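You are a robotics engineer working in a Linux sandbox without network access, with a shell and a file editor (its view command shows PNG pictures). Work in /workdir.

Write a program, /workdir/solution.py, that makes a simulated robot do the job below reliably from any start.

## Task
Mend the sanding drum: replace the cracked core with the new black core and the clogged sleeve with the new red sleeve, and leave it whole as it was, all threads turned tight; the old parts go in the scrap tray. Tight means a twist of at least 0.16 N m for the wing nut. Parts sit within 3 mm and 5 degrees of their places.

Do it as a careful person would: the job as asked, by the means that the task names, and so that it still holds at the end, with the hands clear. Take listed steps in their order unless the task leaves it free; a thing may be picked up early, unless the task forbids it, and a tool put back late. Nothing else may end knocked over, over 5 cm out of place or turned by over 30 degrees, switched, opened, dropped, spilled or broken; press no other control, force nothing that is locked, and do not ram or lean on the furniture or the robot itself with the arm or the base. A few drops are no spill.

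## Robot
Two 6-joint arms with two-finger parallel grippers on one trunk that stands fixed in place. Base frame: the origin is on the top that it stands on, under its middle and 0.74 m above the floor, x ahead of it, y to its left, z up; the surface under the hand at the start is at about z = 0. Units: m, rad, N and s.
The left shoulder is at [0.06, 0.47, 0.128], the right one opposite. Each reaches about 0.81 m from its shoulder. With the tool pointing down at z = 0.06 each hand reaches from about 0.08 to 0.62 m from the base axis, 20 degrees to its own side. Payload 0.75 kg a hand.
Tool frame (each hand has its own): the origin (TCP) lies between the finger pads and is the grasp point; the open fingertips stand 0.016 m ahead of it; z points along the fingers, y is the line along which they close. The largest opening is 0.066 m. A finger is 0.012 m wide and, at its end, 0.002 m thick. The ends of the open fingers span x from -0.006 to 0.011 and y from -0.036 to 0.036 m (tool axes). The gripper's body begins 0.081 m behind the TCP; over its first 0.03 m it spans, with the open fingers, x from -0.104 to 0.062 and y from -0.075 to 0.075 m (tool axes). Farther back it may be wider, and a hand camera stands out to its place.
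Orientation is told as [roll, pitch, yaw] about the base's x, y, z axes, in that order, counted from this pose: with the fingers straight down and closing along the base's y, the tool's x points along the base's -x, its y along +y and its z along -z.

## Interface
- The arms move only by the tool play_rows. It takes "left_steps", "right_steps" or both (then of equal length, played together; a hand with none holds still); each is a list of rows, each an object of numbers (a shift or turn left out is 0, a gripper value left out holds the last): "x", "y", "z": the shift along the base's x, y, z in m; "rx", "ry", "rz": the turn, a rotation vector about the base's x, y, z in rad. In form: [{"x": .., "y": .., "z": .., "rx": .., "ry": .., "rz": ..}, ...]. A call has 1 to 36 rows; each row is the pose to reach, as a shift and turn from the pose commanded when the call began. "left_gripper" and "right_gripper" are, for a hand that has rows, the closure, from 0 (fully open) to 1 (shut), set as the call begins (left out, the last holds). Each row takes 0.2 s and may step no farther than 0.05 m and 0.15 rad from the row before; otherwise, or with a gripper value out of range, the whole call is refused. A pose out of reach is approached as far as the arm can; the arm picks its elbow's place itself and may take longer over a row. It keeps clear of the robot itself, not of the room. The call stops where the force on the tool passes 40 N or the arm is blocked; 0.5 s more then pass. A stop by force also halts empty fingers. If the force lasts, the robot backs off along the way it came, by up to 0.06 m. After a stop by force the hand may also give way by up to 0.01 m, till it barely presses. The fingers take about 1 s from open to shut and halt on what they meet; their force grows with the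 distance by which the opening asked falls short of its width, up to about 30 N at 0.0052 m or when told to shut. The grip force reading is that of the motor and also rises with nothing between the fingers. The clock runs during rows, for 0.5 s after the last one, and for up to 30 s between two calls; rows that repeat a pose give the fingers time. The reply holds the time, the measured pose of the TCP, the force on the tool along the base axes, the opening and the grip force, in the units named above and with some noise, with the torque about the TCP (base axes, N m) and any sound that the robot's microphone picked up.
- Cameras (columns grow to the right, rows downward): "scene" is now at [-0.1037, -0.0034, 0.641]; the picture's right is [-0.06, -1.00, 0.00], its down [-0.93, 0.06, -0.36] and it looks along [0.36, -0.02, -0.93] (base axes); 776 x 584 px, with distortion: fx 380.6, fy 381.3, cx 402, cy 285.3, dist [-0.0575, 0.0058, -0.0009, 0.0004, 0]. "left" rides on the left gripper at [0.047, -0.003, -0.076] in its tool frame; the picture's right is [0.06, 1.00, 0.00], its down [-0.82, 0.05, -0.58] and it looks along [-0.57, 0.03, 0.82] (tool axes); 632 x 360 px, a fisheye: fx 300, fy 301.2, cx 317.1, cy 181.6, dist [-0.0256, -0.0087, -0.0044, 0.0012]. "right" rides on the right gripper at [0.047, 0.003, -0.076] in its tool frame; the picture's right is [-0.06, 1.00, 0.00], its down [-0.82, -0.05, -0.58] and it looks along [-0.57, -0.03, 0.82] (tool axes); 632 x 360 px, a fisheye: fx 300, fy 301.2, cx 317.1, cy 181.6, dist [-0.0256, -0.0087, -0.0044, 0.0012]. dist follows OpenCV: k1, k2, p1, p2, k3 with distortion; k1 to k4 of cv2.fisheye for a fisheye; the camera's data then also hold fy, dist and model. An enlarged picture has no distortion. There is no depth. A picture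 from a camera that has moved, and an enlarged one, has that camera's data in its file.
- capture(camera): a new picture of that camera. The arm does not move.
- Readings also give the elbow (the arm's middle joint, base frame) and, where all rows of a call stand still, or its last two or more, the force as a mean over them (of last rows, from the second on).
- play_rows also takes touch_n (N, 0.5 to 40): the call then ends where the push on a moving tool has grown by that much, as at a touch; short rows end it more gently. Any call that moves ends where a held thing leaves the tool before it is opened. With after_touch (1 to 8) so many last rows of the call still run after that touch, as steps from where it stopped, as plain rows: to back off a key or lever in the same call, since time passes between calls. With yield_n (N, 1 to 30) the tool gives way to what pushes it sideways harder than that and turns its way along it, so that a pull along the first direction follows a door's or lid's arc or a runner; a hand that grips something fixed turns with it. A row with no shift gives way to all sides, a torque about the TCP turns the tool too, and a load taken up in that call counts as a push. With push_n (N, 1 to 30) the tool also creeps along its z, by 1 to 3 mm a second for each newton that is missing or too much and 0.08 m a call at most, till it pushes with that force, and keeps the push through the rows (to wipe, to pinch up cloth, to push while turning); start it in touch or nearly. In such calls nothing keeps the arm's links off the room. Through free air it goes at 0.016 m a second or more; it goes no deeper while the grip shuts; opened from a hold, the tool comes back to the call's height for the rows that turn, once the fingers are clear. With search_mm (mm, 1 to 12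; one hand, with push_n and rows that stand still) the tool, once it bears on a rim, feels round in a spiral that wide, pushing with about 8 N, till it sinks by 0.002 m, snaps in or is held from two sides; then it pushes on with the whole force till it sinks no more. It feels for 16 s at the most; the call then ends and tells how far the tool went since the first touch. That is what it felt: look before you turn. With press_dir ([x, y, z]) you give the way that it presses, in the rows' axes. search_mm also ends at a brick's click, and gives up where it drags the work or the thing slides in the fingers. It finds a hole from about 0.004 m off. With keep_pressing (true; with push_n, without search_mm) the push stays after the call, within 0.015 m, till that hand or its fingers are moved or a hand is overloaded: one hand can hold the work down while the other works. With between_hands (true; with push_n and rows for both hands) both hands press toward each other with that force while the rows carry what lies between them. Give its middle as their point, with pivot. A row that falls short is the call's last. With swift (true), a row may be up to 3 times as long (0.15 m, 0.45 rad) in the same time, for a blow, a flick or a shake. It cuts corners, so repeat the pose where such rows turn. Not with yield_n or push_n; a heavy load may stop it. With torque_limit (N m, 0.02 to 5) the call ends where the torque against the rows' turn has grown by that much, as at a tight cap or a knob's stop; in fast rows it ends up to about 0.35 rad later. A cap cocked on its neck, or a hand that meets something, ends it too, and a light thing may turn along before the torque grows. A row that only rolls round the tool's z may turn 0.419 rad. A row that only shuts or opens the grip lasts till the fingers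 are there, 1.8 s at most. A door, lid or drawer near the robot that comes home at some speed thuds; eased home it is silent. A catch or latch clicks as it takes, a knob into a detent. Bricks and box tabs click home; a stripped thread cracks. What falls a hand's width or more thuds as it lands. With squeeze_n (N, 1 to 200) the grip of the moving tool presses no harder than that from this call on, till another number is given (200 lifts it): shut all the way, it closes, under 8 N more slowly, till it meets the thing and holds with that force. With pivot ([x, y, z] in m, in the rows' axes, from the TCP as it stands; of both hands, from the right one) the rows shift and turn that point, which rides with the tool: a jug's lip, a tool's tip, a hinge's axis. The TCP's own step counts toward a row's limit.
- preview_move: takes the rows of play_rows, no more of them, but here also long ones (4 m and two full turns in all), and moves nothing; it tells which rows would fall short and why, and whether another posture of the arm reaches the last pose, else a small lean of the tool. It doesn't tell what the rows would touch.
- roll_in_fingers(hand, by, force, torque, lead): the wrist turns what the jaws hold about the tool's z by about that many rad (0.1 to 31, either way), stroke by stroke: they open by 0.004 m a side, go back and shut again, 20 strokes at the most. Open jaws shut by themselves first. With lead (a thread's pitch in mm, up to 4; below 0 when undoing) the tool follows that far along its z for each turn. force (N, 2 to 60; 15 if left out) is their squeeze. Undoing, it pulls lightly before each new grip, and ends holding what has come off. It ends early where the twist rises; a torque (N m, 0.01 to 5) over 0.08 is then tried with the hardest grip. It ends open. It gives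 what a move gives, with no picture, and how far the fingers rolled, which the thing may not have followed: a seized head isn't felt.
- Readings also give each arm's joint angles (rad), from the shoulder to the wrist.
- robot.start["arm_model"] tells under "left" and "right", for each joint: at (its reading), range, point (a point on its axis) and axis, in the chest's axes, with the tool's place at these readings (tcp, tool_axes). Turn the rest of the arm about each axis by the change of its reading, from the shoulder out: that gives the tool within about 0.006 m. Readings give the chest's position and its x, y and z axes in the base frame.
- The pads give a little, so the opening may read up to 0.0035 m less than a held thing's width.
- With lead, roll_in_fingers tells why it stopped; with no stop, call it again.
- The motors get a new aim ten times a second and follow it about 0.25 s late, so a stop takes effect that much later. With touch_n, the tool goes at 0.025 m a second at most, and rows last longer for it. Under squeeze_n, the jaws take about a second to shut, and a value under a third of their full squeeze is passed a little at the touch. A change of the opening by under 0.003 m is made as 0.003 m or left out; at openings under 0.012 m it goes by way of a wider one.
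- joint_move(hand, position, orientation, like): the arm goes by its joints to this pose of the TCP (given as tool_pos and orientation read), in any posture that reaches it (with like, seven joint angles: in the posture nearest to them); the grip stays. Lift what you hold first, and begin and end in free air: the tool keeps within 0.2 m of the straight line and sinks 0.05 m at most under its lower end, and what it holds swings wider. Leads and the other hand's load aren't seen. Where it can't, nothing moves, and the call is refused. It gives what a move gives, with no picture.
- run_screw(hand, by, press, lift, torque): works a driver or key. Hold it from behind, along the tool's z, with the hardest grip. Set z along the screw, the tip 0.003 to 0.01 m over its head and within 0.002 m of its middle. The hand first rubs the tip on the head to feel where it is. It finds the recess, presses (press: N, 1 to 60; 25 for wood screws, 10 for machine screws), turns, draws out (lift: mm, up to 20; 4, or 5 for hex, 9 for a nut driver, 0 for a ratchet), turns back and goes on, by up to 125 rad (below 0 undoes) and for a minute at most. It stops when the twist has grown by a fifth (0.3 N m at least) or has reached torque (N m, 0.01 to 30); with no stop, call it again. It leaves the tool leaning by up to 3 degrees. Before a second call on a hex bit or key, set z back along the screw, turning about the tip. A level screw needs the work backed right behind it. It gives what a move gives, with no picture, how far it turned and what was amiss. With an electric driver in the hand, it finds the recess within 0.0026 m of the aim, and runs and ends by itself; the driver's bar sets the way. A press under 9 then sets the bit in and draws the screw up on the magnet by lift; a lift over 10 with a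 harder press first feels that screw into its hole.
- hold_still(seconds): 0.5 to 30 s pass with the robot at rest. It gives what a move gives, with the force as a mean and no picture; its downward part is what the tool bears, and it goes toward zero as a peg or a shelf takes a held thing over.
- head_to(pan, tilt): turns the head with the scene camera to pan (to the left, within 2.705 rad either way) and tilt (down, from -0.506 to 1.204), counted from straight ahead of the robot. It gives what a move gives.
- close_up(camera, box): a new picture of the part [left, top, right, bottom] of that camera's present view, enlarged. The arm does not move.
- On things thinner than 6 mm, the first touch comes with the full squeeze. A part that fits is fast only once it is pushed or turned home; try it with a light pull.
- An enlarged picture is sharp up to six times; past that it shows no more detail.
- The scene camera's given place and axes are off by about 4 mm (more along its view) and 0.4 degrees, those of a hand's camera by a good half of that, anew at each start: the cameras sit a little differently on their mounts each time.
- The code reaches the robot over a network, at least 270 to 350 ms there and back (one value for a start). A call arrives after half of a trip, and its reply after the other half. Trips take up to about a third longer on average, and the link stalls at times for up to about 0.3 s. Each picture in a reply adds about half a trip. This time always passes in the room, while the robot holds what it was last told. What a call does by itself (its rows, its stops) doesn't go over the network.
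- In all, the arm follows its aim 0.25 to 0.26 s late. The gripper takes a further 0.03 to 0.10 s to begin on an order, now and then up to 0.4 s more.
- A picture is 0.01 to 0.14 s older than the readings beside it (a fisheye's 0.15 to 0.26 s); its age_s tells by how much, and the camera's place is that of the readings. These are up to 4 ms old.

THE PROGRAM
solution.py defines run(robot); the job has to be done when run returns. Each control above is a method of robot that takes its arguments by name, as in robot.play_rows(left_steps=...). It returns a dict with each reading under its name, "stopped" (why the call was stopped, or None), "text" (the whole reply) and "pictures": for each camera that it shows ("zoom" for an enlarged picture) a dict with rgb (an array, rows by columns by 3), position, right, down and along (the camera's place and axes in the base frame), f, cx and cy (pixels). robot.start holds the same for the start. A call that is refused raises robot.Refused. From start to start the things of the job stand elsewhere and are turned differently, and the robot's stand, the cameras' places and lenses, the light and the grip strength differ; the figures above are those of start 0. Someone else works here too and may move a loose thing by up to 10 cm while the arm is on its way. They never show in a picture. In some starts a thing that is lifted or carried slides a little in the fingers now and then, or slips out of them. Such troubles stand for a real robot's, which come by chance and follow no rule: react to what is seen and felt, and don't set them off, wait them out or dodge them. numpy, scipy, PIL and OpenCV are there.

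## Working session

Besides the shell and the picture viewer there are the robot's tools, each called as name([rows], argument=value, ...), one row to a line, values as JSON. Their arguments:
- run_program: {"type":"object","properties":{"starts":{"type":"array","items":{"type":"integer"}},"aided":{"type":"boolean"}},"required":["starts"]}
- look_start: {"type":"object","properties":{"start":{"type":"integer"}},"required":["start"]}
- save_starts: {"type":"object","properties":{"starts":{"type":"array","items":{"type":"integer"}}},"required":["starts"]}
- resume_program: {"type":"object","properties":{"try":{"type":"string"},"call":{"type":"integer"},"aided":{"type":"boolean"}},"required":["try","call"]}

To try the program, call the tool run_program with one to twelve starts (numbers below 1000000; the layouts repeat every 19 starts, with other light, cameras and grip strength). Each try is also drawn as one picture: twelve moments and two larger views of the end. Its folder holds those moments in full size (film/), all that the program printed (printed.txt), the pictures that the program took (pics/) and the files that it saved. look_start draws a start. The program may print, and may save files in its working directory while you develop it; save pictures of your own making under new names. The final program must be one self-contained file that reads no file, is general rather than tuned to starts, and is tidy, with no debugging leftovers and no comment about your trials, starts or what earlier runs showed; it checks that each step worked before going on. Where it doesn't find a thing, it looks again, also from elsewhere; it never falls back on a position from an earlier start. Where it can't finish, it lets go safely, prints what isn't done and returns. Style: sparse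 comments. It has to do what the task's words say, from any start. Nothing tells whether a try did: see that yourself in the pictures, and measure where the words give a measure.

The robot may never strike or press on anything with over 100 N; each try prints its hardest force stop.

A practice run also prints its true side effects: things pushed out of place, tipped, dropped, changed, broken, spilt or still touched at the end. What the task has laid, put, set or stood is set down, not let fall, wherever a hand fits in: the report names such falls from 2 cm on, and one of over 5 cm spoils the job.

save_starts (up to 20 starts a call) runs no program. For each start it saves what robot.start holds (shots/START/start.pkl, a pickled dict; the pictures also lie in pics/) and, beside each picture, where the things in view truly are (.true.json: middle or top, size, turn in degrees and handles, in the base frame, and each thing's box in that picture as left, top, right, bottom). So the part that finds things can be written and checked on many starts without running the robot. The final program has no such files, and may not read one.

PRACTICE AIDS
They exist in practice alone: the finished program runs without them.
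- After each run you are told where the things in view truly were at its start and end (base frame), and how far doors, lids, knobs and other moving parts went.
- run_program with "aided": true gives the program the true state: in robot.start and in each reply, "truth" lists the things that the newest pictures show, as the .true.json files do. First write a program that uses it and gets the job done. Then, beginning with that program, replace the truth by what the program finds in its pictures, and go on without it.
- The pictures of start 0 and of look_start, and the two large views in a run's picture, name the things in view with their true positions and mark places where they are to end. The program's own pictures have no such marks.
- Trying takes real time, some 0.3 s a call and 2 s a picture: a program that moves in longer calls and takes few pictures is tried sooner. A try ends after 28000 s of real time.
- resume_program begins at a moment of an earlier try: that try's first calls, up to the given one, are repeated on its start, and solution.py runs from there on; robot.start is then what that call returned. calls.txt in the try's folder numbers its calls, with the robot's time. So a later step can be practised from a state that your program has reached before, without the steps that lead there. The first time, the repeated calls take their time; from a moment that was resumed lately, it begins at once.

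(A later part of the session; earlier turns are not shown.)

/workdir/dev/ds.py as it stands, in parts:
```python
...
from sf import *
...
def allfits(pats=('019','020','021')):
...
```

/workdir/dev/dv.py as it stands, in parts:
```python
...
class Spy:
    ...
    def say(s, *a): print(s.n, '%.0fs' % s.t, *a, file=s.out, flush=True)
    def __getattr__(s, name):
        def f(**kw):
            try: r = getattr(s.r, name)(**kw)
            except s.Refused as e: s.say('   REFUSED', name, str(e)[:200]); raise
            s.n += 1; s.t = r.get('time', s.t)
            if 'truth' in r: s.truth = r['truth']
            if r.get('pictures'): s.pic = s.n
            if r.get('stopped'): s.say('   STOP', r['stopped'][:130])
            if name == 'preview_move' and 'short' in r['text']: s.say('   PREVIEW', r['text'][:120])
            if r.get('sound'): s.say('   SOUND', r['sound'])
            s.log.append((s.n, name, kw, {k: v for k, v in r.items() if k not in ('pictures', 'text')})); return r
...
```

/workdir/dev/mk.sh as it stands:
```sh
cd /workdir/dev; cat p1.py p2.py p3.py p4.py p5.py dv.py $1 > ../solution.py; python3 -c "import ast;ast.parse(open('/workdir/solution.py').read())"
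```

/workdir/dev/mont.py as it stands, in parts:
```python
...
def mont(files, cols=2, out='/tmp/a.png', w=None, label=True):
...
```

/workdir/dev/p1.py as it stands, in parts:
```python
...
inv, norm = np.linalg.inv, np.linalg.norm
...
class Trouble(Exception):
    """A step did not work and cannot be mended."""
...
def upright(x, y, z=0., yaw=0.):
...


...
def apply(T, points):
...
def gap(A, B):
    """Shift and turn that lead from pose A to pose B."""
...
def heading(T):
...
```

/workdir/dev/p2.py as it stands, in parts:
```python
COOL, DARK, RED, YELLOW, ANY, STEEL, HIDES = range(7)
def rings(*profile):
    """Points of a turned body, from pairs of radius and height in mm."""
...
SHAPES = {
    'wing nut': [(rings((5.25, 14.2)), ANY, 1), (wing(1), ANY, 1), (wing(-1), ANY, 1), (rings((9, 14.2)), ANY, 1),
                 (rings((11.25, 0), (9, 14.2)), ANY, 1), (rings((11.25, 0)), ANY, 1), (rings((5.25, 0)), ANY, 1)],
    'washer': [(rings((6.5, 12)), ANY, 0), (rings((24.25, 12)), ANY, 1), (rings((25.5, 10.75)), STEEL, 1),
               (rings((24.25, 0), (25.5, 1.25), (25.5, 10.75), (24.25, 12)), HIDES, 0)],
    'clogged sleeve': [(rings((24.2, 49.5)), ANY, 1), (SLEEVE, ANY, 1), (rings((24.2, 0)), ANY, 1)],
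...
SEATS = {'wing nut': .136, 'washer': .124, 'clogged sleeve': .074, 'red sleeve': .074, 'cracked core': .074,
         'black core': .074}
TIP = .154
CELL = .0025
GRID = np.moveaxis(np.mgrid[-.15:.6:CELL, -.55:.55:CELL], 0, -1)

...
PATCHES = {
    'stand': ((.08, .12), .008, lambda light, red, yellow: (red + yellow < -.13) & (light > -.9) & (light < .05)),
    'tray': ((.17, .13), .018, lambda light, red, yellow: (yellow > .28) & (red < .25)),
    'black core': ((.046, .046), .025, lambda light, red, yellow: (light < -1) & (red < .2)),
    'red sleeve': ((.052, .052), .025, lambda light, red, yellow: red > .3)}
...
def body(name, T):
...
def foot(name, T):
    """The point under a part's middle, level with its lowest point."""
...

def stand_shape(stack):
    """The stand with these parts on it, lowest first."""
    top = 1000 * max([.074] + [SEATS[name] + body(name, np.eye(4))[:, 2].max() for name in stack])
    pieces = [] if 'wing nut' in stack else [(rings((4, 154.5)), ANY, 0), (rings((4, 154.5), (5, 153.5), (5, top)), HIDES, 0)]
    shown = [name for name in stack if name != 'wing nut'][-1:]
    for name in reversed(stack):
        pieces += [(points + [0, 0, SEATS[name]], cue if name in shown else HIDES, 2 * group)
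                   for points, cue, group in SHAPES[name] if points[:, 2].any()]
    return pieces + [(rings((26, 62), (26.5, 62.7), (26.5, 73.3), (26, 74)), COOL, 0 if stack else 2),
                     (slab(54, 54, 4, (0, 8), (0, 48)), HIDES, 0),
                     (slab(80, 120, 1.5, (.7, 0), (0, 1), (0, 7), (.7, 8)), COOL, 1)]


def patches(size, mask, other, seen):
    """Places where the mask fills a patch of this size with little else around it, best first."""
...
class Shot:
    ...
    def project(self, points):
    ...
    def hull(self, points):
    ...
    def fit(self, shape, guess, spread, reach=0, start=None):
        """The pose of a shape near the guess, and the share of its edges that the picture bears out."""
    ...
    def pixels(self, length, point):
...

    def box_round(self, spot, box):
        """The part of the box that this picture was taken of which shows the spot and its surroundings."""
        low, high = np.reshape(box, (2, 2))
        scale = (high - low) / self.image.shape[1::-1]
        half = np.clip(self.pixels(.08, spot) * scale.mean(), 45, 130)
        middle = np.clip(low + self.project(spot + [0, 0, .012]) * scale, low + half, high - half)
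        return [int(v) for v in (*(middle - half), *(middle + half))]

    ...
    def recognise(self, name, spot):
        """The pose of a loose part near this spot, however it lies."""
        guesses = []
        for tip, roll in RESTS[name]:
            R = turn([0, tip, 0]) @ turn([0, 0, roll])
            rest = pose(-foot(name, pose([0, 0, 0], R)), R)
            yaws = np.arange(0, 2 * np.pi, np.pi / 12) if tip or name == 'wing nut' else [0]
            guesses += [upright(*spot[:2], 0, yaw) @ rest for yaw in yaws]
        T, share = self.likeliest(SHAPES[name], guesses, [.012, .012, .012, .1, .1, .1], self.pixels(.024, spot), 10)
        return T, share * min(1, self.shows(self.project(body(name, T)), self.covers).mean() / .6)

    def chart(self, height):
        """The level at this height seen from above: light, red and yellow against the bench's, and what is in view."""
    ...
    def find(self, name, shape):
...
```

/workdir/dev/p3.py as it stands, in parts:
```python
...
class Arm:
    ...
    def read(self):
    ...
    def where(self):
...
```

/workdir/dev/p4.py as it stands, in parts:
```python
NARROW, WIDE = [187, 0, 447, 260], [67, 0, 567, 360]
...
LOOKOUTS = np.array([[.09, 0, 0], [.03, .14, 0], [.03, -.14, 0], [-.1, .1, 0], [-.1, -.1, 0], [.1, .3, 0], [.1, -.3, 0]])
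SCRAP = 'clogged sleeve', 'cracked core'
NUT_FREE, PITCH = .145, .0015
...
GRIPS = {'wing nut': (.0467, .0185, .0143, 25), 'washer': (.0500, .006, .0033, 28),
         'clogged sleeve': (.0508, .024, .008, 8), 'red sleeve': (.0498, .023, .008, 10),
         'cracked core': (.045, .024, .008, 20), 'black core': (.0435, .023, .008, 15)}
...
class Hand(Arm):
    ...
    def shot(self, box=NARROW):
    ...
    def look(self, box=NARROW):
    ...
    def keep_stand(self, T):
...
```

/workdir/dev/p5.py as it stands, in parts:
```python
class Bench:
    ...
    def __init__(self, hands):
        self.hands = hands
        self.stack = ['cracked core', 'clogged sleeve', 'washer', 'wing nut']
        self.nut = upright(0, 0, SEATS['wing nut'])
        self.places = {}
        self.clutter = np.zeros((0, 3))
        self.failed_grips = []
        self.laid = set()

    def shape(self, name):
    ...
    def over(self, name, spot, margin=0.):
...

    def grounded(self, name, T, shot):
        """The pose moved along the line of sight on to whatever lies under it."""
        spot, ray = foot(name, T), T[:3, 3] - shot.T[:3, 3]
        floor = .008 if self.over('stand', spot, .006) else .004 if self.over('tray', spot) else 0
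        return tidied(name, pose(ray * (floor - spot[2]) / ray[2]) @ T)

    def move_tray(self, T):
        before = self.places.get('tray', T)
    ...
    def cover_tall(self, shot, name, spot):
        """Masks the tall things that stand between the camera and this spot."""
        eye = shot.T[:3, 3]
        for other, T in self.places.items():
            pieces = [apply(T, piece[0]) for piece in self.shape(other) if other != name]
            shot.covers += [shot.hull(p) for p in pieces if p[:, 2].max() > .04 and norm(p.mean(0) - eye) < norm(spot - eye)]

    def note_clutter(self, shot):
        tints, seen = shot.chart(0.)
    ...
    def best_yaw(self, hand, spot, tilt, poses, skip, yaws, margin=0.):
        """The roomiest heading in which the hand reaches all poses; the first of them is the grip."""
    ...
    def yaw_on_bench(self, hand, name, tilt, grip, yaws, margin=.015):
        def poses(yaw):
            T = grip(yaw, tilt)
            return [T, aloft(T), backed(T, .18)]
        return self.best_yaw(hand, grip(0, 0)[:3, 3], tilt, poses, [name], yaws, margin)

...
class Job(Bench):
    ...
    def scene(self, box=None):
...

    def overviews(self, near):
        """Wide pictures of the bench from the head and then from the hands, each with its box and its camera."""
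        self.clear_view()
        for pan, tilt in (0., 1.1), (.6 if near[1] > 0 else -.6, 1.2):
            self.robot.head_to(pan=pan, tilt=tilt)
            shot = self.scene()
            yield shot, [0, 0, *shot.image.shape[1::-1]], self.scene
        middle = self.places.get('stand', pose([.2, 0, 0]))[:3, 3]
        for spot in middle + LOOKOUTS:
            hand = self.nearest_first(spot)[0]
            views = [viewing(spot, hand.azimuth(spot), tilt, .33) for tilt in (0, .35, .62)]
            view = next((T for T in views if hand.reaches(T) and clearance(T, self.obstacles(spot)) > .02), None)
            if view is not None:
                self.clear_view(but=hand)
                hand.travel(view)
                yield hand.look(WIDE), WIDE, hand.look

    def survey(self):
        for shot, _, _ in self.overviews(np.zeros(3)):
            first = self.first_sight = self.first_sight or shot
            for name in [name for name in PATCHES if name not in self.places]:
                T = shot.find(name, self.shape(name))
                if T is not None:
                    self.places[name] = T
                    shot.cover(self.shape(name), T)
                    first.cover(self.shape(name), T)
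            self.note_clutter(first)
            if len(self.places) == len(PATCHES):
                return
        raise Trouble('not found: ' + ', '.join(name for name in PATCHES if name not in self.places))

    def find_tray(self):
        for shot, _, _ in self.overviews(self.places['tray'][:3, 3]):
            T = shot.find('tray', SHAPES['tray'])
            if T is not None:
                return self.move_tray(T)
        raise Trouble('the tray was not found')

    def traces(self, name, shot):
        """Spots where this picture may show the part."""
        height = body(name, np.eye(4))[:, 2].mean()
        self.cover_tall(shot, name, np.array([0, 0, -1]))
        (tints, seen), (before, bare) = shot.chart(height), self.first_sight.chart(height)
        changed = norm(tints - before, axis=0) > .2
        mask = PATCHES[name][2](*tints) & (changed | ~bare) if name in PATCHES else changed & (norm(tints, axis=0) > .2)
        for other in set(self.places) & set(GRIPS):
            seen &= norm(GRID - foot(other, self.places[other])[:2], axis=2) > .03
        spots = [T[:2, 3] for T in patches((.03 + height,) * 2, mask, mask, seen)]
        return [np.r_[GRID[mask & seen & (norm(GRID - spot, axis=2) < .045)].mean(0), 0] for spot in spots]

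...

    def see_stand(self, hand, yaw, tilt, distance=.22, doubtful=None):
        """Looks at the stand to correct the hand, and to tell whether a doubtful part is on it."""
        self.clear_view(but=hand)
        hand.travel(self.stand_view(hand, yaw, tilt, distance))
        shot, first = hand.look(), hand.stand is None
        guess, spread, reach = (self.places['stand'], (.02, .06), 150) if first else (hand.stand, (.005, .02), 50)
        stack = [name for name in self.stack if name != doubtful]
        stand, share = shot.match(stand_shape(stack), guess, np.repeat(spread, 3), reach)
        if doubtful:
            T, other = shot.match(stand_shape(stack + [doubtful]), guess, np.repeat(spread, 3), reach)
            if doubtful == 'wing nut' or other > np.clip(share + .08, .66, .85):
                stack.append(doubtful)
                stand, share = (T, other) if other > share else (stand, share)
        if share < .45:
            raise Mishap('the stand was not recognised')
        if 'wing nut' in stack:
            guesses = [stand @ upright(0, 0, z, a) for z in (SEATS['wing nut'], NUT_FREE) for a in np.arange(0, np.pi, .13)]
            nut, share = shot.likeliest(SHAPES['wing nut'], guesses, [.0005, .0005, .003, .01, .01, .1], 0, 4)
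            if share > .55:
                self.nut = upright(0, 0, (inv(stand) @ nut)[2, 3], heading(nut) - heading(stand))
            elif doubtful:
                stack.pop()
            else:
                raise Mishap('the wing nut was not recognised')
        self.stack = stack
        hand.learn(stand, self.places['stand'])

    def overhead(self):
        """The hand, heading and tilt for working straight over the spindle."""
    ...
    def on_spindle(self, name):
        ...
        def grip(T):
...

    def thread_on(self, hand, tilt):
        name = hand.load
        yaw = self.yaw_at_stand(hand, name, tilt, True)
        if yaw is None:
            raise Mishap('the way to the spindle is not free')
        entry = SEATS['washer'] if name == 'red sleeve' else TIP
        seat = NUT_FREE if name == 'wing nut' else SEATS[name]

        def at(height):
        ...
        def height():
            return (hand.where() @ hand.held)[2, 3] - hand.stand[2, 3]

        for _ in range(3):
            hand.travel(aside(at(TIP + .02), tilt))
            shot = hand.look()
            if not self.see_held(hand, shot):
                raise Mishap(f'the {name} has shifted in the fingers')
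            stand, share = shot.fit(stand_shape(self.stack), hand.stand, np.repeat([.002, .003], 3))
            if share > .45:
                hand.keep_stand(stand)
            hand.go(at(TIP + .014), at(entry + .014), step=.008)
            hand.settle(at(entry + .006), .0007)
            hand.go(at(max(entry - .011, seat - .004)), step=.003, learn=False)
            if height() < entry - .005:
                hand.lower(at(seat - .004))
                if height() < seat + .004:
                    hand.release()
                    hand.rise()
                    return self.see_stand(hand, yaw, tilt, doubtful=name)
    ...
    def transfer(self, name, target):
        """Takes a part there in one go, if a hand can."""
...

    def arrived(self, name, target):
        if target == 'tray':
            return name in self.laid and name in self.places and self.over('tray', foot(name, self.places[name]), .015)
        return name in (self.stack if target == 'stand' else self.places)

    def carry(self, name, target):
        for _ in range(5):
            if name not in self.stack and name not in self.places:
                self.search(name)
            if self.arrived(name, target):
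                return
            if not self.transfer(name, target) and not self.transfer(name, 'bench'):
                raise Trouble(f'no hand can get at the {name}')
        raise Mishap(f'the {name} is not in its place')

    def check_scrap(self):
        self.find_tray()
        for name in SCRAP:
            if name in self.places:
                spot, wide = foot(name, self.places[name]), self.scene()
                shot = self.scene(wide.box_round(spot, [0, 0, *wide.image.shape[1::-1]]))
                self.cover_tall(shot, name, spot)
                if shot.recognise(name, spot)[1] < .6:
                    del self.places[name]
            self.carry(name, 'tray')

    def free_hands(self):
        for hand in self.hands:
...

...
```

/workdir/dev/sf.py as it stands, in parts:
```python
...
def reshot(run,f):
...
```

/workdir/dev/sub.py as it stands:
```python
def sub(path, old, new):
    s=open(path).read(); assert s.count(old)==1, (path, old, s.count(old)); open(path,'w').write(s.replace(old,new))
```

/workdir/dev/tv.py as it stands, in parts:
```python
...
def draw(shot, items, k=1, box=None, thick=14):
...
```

View /tmp/a.png

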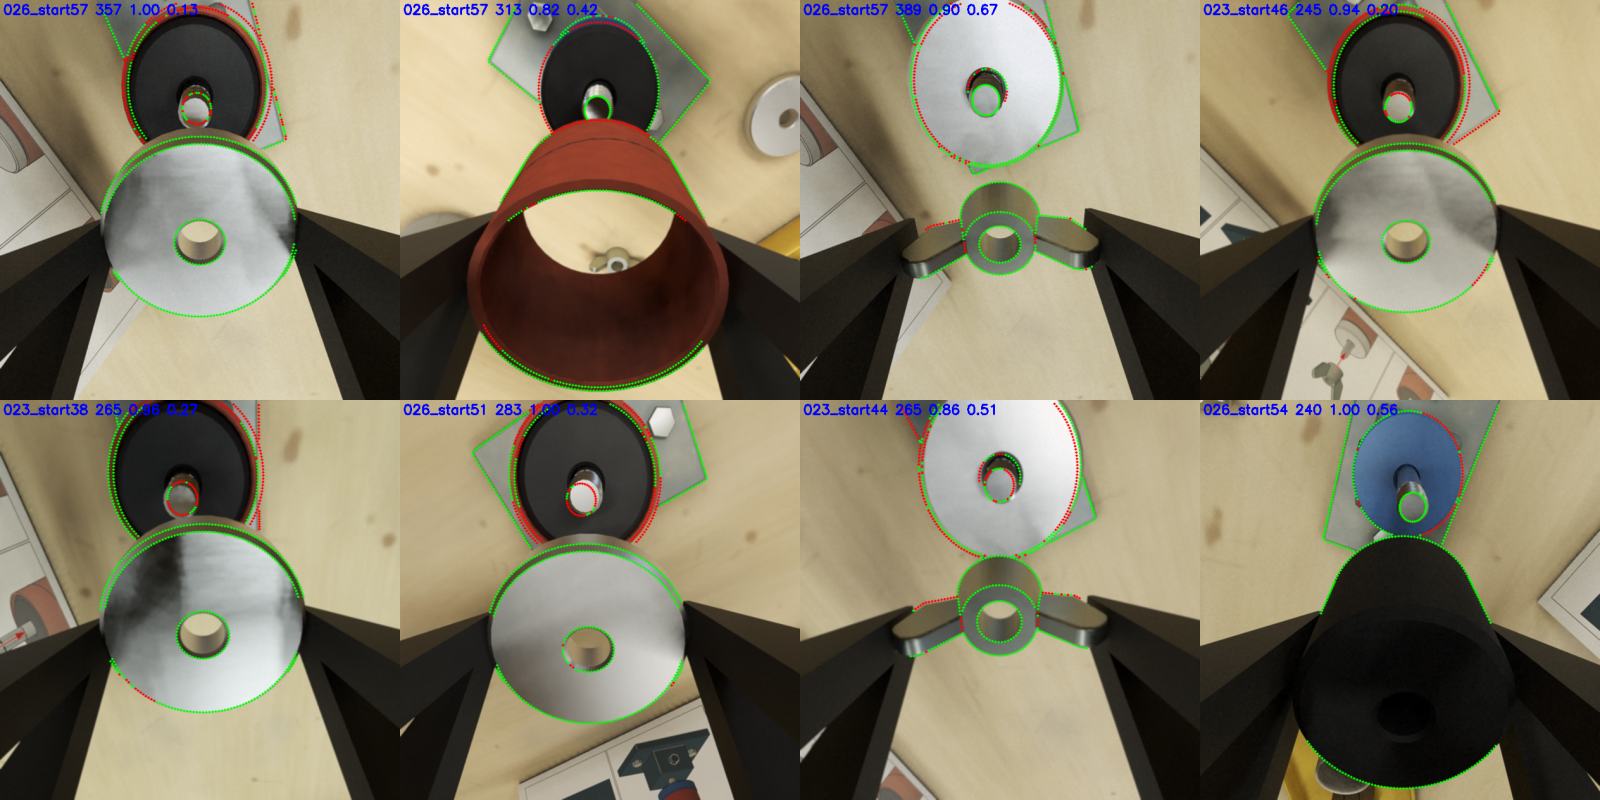

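```bash
cd /workdir/dev; cat > t20.py <<'E'
from ds import *
TIPS=[(rings((4,154.5)),ANY,1),(rings((4,154.5),(5,153.5)),ANY,0)]
ims=[];out=[]
for run,f in allfits(('023','026')):
    if f['who'].startswith('thread_on'):
        sh=reshot(run,f); g=f['T'] if f['q']>.45 else f['guess']
        g=upright(*(apply(g,[0,0,.1545])-[0,0,.1545]),heading(g))
        tip=apply(g,[0,0,.1545])
        T,q=sh.fit(TIPS,g,[.002,.002,.0005,1e-5,1e-5,1e-5],sh.pixels(.0035,tip))
        u=sh.project(tip).astype(int); r=int(sh.pixels(.011,tip))
        im=draw(sh,[(TIPS,T)],thick=12); im=cv2.copyMakeBorder(im,200,200,200,200,0)[u[1]+200-r:u[1]+200+r,u[0]+200-r:u[0]+200+r]
        im=cv2.resize(im,(200,200)); cv2.putText(im,'%.2f %.2f %s'%(f['q'],q,(gap(g,T)[:2]*1000).round(1)),(2,14),0,.45,(255,255,0),1)
        out.append((q,f['q'],run,f['pic'],(gap(g,T)[:3]*1000).round(1),im))
out.sort(key=lambda o:o[0])
print(np.percentile([o[0] for o in out],[0,5,10,25,50]))
print(np.percentile([norm(o[4][:2]) for o in out if o[1]>.45],[50,75,90,95,100]))
sel=out[:24]+sorted(out[24:],key=lambda o:-norm(o[4][:2]))[:16]
mont([o[-1] for o in sel],8,w=200)
E
python3 t20.py
```

```text
[0.   0.   0.45 0.95 1.  ]
[0.4357 0.6851 0.922  1.5264 3.0529]
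```

View /tmp/a.png

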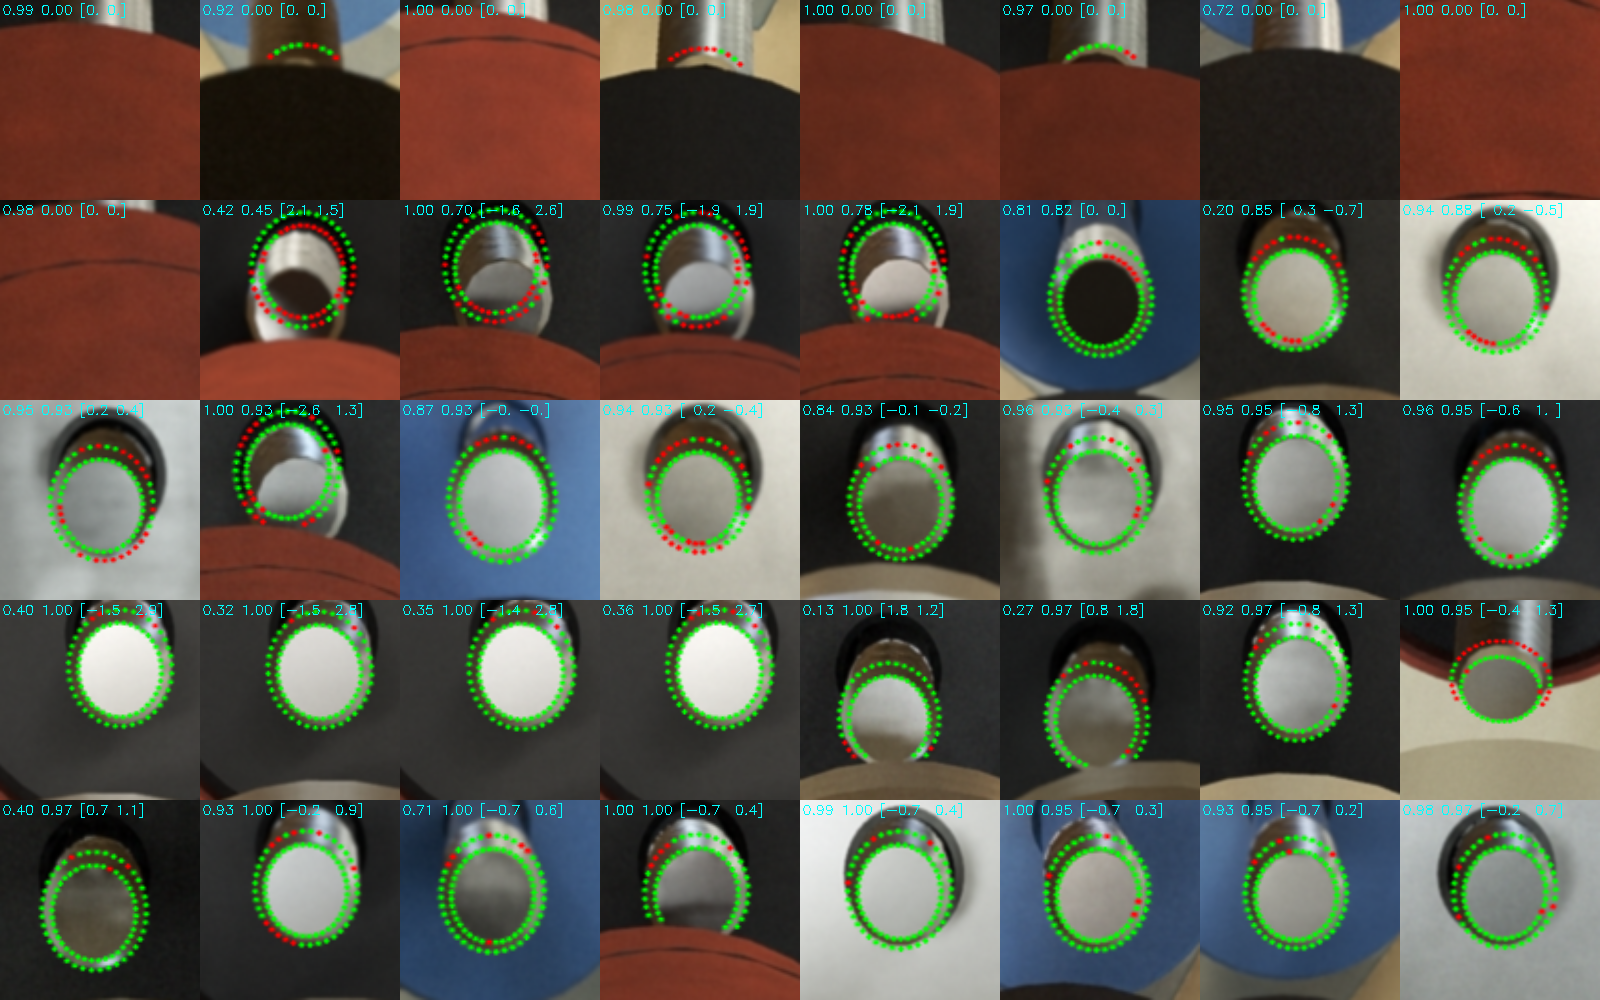

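```bash
cd /workdir/dev; python3 - <<'E'
from sub import sub
sub('p2.py', "TIP = .154\n", "TIP = .154\nSPINDLE_END = [(rings((4, 154.5)), ANY, 1), (rings((4, 154.5), (5, 153.5)), ANY, 0)]\n")
sub('p5.py', """            stand, share = shot.fit(stand_shape(self.stack), hand.stand, np.repeat([.002, .003], 3))
            if share > .45:
                hand.keep_stand(stand)
""", """            self.see_spindle(hand, shot)
""")
sub('p5.py', """    def thread_on(self, hand, tilt):""", """    def see_spindle(self, hand, shot):
        stand, share = shot.fit(stand_shape(self.stack), hand.stand, np.repeat([.002, .003], 3))
        if share > .45:
            hand.keep_stand(stand)
        if hand.load != 'red sleeve':
            reach = shot.pixels(.0035, apply(hand.stand, [0, 0, TIP]))
            stand, share = shot.fit(SPINDLE_END, hand.stand, [.002, .002, .0005, 1e-5, 1e-5, 1e-5], reach)
            if share > .8:
                hand.keep_stand(stand)

    def thread_on(self, hand, tilt):""")
E
grep -n "DROP" -A60 ../runs/026_start50/trace.txt | tail -n +1 | grep -v "match\|settle" | cut -c1-170 | tail -48
```

```text
62-102 226s     recognise search q0.23 [-104.8 -129.4   14.2] r[ 130.   -17.5 -112.7] at [-124 -117    0]
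63-105 248s     recognise search q0.00 [405.1 140.5   6.4] r[ 31.1 -18.  -58.1] at [401 138   0]
64-106 248s     recognise search q0.00 [404.8 213.4   6.4] r[ 31.1 -18.  -58.1] at [401 211   0]
65-107 248s     recognise search q0.02 [247.1 -79.2  15. ] r[ 26.9 104.2 -40.7] at [242 -80   0]
66-108 248s     recognise search q0.46 [506.5 -26.2   7.7] r[-46.5  95.3  56.4] at [512 -35   0]
67-109 248s     recognise search q0.00 [ 193.  -164.     6.4] r[ 31.1 -18.  -58.1] at [ 189 -166    0]
68-110 248s     recognise search q0.48 [577.1 -62.9  20.5] r[-9.4 37.2 16.1] at [573 -60   0]
69-111 248s     recognise search q0.00 [  57.3 -346.1    6.4] r[ 31.1 -18.  -58.1] at [  53 -348    0]
70-112 248s     recognise search q0.00 [  34.1 -399.     6.4] r[ 31.1 -18.  -58.1] at [  30 -401    0]
71-115 262s     recognise search q0.17 [385.9 134.6  -0.3] r[-94.4  54.3  66.1] at [407 135   0]
72-116 262s     recognise search q0.47 [403.7 202.    2.3] r[ 120.3    1.6 -105.8] at [411 212   0]
73-117 262s     recognise search q0.03 [498.1 205.1  32.5] r[ 15.2  32.8 -43.1] at [469 196   0]
74-118 262s     recognise search q0.07 [523.1 206.5   4.5] r[-122.7   45.3  106.4] at [518 188   0]
75-119 262s     recognise search q0.09 [24.4 43.3  3. ] r[ 82.6  65.1 -55.6] at [28 19  0]
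76-120 262s     recognise search q0.66 [524.   75.5   5.1] r[ 24.   31.8 119.2] at [533  74   0]
77-121 262s     recognise search q0.02 [512.2 -36.8  16.1] r[-71.2  73.9  43.7] at [504 -34   0]
78-122 262s     recognise search q0.00 [569.4 -65.    6.4] r[ 31.1 -18.  -58.1] at [566 -67   0]
79-126 288s     recognise search q0.01 [403.1 156.4  26.5] r[23.5 96.8 -0.9] at [396 147   0]
80-127 288s     recognise search q0.01 [ 286.4 -108.2    2.8] r[-26.7  26.8  86.5] at [295 -98   0]
81-128 288s     recognise search q0.00 [539.8 172.9   6.4] r[ 31.1 -18.  -58.1] at [536 171   0]
82-129 288s     recognise search q0.00 [211.9 -98.5   6.4] r[ 31.1 -18.  -58.1] at [ 208 -101    0]
83-130 288s     recognise search q0.00 [ -6.5 287.3   6.4] r[ 31.1 -18.  -58.1] at [-10 285   0]
84-131 288s     recognise search q0.30 [565.7  52.5  -4.2] r[  4.5  -1.9 141.7] at [565  60   0]
85-132 288s     recognise search q0.00 [ 213.8 -192.4    6.4] r[ 31.1 -18.  -58.1] at [ 210 -195    0]
86-133 288s     recognise search q0.00 [ 317.2 -282.7    6.4] r[ 31.1 -18.  -58.1] at [ 313 -285    0]
87-137 306s     recognise search q0.00 [ 225.4 -106.3   32.2] r[110.1  23.5 -96.9] at [225 -92   0]
88-138 306s     recognise search q0.00 [ 4.8 35.3  6.4] r[ 31.1 -18.  -58.1] at [ 1 33  0]
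89-139 306s     recognise search q0.00 [516.9 -36.    6.4] r[ 31.1 -18.  -58.1] at [513 -38   0]
90-140 306s     recognise search q0.00 [-45.9  -0.4   6.4] r[ 31.1 -18.  -58.1] at [-50  -3   0]
91-141 306s     recognise search q0.00 [ 262.7 -203.4    6.4] r[ 31.1 -18.  -58.1] at [ 259 -206    0]
92-142 306s     recognise search q0.00 [ 309.9 -271.8    6.4] r[ 31.1 -18.  -58.1] at [ 306 -274    0]
93-143 306s     recognise search q0.00 [ 229.1 -276.4    6.4] r[ 31.1 -18.  -58.1] at [ 225 -279    0]
94-144 306s     recognise search q0.00 [ 109.9 -466.     6.4] r[ 31.1 -18.  -58.1] at [ 106 -468    0]
95-148 324s     recognise search q0.34 [197.   82.2   8. ] r[-23.4  26.2  85.6] at [211  83   0]
96-149 324s     recognise search q0.08 [283.9 -93.9  21.7] r[ 89.6  55.1 -64.3] at [ 256 -101    0]
97-150 324s     recognise search q0.00 [570.8 183.3   6.4] r[ 31.1 -18.  -58.1] at [567 181   0]
98-151 324s     recognise search q0.00 [551.8 289.6   6.4] r[ 31.1 -18.  -58.1] at [548 287   0]
99-152 324s     recognise search q0.00 [ 257.4 -146.6    6.4] r[ 31.1 -18.  -58.1] at [ 254 -149    0]
100-153 324s     recognise search q0.00 [ 565.9 -122.3    6.4] r[ 31.1 -18.  -58.1] at [ 562 -125    0]
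101-154 324s     recognise search q0.15 [-109.    -6.7    5.3] r[ 95.8  66.9 -96.8] at [-121  -13    0]
102-155 324s     recognise search q0.24 [-106.1 -117.7    7. ] r[ 83.4  66.9 -53.1] at [-112 -125    0]
103-159 344s     recognise search q0.00 [306.5  98.2   6.4] r[ 31.1 -18.  -58.1] at [303  96   0]
104-160 344s     recognise search q0.01 [174.7 141.1  14.4] r[ 41.7  96.1 -52.8] at [186 133   0]
105-161 344s     recognise search q0.00 [341.8  40.6   6.4] r[ 31.1 -18.  -58.1] at [338  38   0]
106-162 344s     recognise search q0.00 [265.5  10.7   6.4] r[ 31.1 -18.  -58.1] at [262   8   0]
107-163 344s     recognise search q0.40 [475.8 182.2  20.9] r[   6.1  -44.7 -140. ] at [462 196   0]
108-164 344s     recognise search q0.00 [265.6 -44.6   6.4] r[ 31.1 -18.  -58.1] at [262 -47   0]
109-165 344s     recognise search q0.40 [482.2 173.9  -1.6] r[30.2 20.  74.3] at [501 176   0]
```

```bash
cd /workdir/dev; for d in ../runs/02[0-6]_start*; do [ -f $d/trace.txt ] && awk -v d=$(basename $d) '/DROP/{drop=1} /MISHAP/{ if(!drop) {print d, substr($0,1,150); show=1}; drop=0} /^[0-9]+ [0-9]+s   search/{ if(show) print "        ", substr($0,1,170); show=0}' $d/trace.txt; done | grep -v "has moved\|came down" | head -90
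```

```text
023_start39 151 350s MISHAP see_part Mishap('the clogged sleeve is not where it was') ['see_part:1029']
         156 359s   search [ 142.6 -227.4    4.1] r[ 0.   0.  -0.1] foot [ 143 -227    4] clogged sleeve [ 141 -229   29] y-89.0 t0
023_start40 177 390s MISHAP see_part Mishap('the black core is not where it was') ['see_part:1029']
         182 399s   search [384.8 190.5   0.2] r[0.  0.  0.7] foot [385 190   0] black core [383 191  25] y-115.0 t0
023_start46 310 589s MISHAP tighten Mishap('the wing nut had come off') ['tighten:1000']
023_start47 201 442s MISHAP carry Mishap('the black core is not in its place') ['carry:1168']
         205 453s   search on stack black core [250  40  99] y-17.0 t0
023_start47 292 603s MISHAP see_part Mishap('the wing nut is not where it was') ['see_part:1029']
         299 614s   search [ 206.  -256.8   10.7] r[  3.9  36.7 -11.6] foot [ 211 -258    4] wing nut [159 191  12] y114.0 t0
023_start47 299 614s MISHAP carry Trouble('no hand can get at the wing nut') ['carry:1165']
023_start49 169 365s MISHAP see_part Mishap('the black core is not where it was') ['see_part:1029']
         174 373s   search [167.5 332.7   1.3] r[0.  0.  1.1] foot [168 333   1] black core [176 332  25] y-169.0 t0
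026_start39 106 256s MISHAP set_down Mishap('the washer has left the fingers') ['set_down:1132', 'travel:666', 'dropping:1360', 'go:616']
         114 268s   search [ 63.1 103.    0.2] r[  0.    0.  -60.5] foot [ 63 103   0] washer [ 60 105   6] y-89.0 t0
026_start39 295 452s MISHAP carry Trouble('no hand can get at the black core') ['carry:1211']
026_start50 177 361s MISHAP search Trouble('the wing nut was not found') ['search:943']
026_start51 294 558s MISHAP thread_on Mishap('the washer does not go on') ['thread_on:1185']
         308 598s   search [206.8 324.8   0.2] r[  0.    0.  149.4] foot [207 325   0] washer [204 333   6] y-52.0 t0
026_start53 322 625s MISHAP pick Mishap('the washer has left the fingers') ['pick:1102', 'dropping:1360', 'go:616']
         330 636s   search [206.8 324.7   0.2] r[ 0.   0.  -0.4] foot [207 325   0] washer [204 333   6] y-62.0 t0
026_start53 344 661s MISHAP pick Mishap('the washer has left the fingers') ['pick:1102', 'dropping:1360', 'go:616']
         352 673s   search [206.6 324.8   0.2] r[0. 0. 0.] foot [207 325   0] washer [204 333   6] y-57.0 t0
026_start55 300 559s MISHAP search Trouble('the red sleeve was not found') ['search:943']
026_start56 108 248s MISHAP pick Mishap('the washer has left the fingers') ['pick:1102', 'dropping:1360', 'go:616']
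         113 253s   search on stack washer [300  90 130] y-90.0 t0
026_start60 278 546s MISHAP see_part Mishap('the washer is not where it was') ['see_part:1068']
         283 556s   search [256.3 171.    0.2] r[  0.    0.  105.6] foot [256 171   0] washer [260 172   6] y-104.0 t0
026_start61 183 378s MISHAP pick Mishap('the cracked core has left the fingers') ['pick:1102', 'dropping:1360', 'go:616']
         189 392s   search on stack cracked core [200  90  99] y-86.0 t0
```

```bash
cd /workdir/dev; python3 - <<'E'
from sub import sub
sub('p2.py', '''    def box_round(self, spot, box):
        """The part of the box that this picture was taken of which shows the spot and its surroundings."""
        low, high = np.reshape(box, (2, 2))
        scale = (high - low) / self.image.shape[1::-1]
        half = np.clip(self.pixels(.08, spot) * scale.mean(), 45, 130)
        middle = np.clip(low + self.project(spot + [0, 0, .012]) * scale, low + half, high - half)
''', '''    def box_round(self, spot):
        half = np.clip(self.pixels(.08, spot), 45, 130)
        middle = np.clip(self.project(spot + [0, 0, .012]), half, np.array(self.image.shape[1::-1]) - half)
''')
sub('p2.py', "guesses += [upright(*spot[:2], 0, yaw) @ rest for yaw in yaws]", "guesses += [upright(*spot, yaw) @ rest for yaw in yaws]")
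sub('p2.py', '''def stand_shape(stack):
    """The stand with these parts on it, lowest first."""
    top = 1000 * max([.074] + [SEATS[name] + body(name, np.eye(4))[:, 2].max() for name in stack])
''', '''def top_of(stack):
    return max([.074] + [SEATS[name] + body(name, np.eye(4))[:, 2].max() for name in stack])


def stand_shape(stack):
    """The stand with these parts on it, lowest first."""
    top = 1000 * top_of(stack)
''')
sub('p4.py', "SCRAP = 'clogged sleeve', 'cracked core'", "SCRAP, SPARES = ('clogged sleeve', 'cracked core'), ('black core', 'red sleeve')")
sub('p5.py', "        self.laid = set()\n", "        self.laid = set(SPARES)\n")
sub('p5.py', """        floor = .008 if self.over('stand', spot, .006) else .004 if self.over('tray', spot) else 0
""", """        floor = .008 if self.over('stand', spot, .006) else .004 if self.over('tray', spot) else 0
        if self.perched(spot):
            floor = top_of(self.stack)
""")
sub('p5.py', """    def grounded(self, name, T, shot):""", """    def perched(self, spot):
        return spot[2] > .05 and self.over('stand', spot)

    def grounded(self, name, T, shot):""")
sub('p5.py', """            pieces = [apply(T, piece[0]) for piece in self.shape(other) if other != name]
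            shot.covers += [shot.hull(p) for p in pieces if p[:, 2].max() > .04 and norm(p.mean(0) - eye) < norm(spot - eye)]
""", """            pieces = [apply(T, piece[0]) for piece in self.shape(other) if other != name]
            shot.covers += [shot.hull(p) for p in pieces
                            if p[:, 2].max() > spot[2] + .035 and norm(p.mean(0) - eye) < norm(spot - eye)]
""")
sub('p5.py', """        return self.best_yaw(hand, grip(0, 0)[:3, 3], tilt, poses, [name], yaws, margin)""",
"""        spot = grip(0, 0)[:3, 3]
        return self.best_yaw(hand, spot, tilt, poses, [name] + ['stand'] * self.perched(spot), yaws, margin)""")
sub('p5.py', '''    def overviews(self, near):
        """Wide pictures of the bench from the head and then from the hands, each with its box and its camera."""''',
'''    def close_up(self, spot):
        return self.scene(self.scene().box_round(spot))

    def overviews(self, near, box=WIDE):
        """Pictures of the bench from the head and then from the hands, each with the means of looking at a spot in it."""''')
sub('p5.py', """            yield shot, [0, 0, *shot.image.shape[1::-1]], self.scene
""", """            yield shot, lambda spot: self.scene(shot.box_round(spot))
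""")
sub('p5.py', "                yield hand.look(WIDE), WIDE, hand.look\n", "                yield hand.look(box), lambda spot: hand.look()\n")
sub('p5.py', "for shot, _, _ in self.overviews(np.zeros(3)):", "for shot, _ in self.overviews(np.zeros(3)):")
sub('p5.py', "for shot, _, _ in self.overviews(self.places['tray'][:3, 3]):", "for shot, _ in self.overviews(self.places['tray'][:3, 3]):")
s=open('p5.py').read()
a=s.index("    def traces(self"); b=s.index("    def see_stand(")
s=s[:a]+'''    def follow_spares(self, shot):
        for name in set(SPARES) & set(self.places):
            T = shot.find(name, SHAPES[name])
            if T is not None and .012 < norm(gap(T, self.places[name])[:2]) < .12:
                self.places[name] = T

    def traces(self, name, shot):
        """Spots where this picture may show the part."""
        height = body(name, np.eye(4))[:, 2].mean()
        self.cover_tall(shot, name, np.array([-9, 0, 0]))
        (tints, seen), (before, bare) = shot.chart(height), self.first_sight.chart(height)
        changed = norm(tints - before, axis=0) > .2
        mask = PATCHES[name][2](*tints) & (changed | ~bare) if name in PATCHES else changed & (norm(tints, axis=0) > .2)
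        seen &= cKDTree(self.clutter[:, :2]).query(GRID, distance_upper_bound=.02)[0] > .012
        for other in set(self.places) & set(GRIPS):
            seen &= norm(GRID - foot(other, self.places[other])[:2], axis=2) > .03
        spots = [T[:2, 3] for T in patches((.03 + height,) * 2, mask, mask, seen)]
        return [np.r_[GRID[mask & seen & (norm(GRID - spot, axis=2) < .045)].mean(0), 0] for spot in spots]

    def spotted(self, name, shot, spot, least=.72):
        self.cover_tall(shot, name, spot)
        T, share = shot.recognise(name, spot)
        if share > least:
            self.places[name] = self.grounded(name, T, shot)
        return share > least

    def search(self, name):
        """Finds a part that has gone astray, on the stand or on the bench."""
        near = min(self.hands, key=lambda hand: hand.resting).where()[:3, 3]
        if name not in self.laid:
            with suppress(Mishap):
                if self.on_spindle(name):
                    return
            hand = self.overhead()[0]
            if self.spotted(name, hand.look(), apply(hand.stand, [0, 0, top_of(self.stack)])):
                return
        for shot, look_at in self.overviews(near, NARROW):
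            self.follow_spares(shot)
            for spot in sorted(self.traces(name, shot), key=lambda spot: norm(spot - near)):
                if self.spotted(name, look_at(spot), spot):
                    return
        raise Trouble(f'the {name} was not found')

'''+s[b:]
a=s.index("    def check_scrap(self"); b=s.index("    def free_hands(")
s=s[:a]+'''    def check_scrap(self):
        self.find_tray()
        for name in SCRAP:
            if name in self.places:
                spot = foot(name, self.places.pop(name))
                self.spotted(name, self.scene(self.scene().box_round(spot)), spot, .6)
            self.carry(name, 'tray')

'''+s[b:]
s=s.replace('''    def close_up(self, spot):
        return self.scene(self.scene().box_round(spot))

''','')
open('p5.py','w').write(s)
sub('p5.py', """            if not self.transfer(name, target) and not self.transfer(name, 'bench'):
""", """            if not any(self.transfer(*move) for move in [(name, target), (name, 'bench'), *self.clearing(name)]):
""")
sub('p5.py', """    def arrived(self, name, target):""", """    def clearing(self, name):
        \"\"\"Moves that take other loose parts out of the way of this one.\"\"\"
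        spot = self.places.get(name, self.places['stand'])[:3, 3]
        return [(other, 'bench') for other, T in self.places.items()
                if other in GRIPS and other != name and norm(T[:3, 3] - spot) < .09]

    def arrived(self, name, target):""")
E
grep -n "grounded\|cover_tall" p5.py
```

```text
27:    def grounded(self, name, T, shot):
43:    def cover_tall(self, shot, name, spot):
225:        self.cover_tall(shot, name, np.array([-9, 0, 0]))
236:        self.cover_tall(shot, name, spot)
239:            self.places[name] = self.grounded(name, T, shot)
374:        self.cover_tall(shot, name, foot(name, before))
380:                T, share = self.grounded(name, other, shot), better
```

```bash
cd /workdir/dev; python3 - <<'E'
from sub import sub
sub('p5.py', "spot[2] + .035", "spot[2] + .04")
sub('e16.py', "rng.integers(2), rng.uniform(.2, .95)", "rng.integers(3), rng.uniform(.1, .95)")
sub('e16.py', "NDROP = 2", "NDROP = 3")
sub('dv.py', "            if r.get('stopped'):", "            if any('out of reach' in k for k in r) and name != 'preview_move': s.say('   SHORT', r['text'][:200])\n            if r.get('stopped'):")
E
sh mk.sh e16.py; python3 -m pyflakes ../solution.py 2>/dev/null | head
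```

```text
(no output)
```

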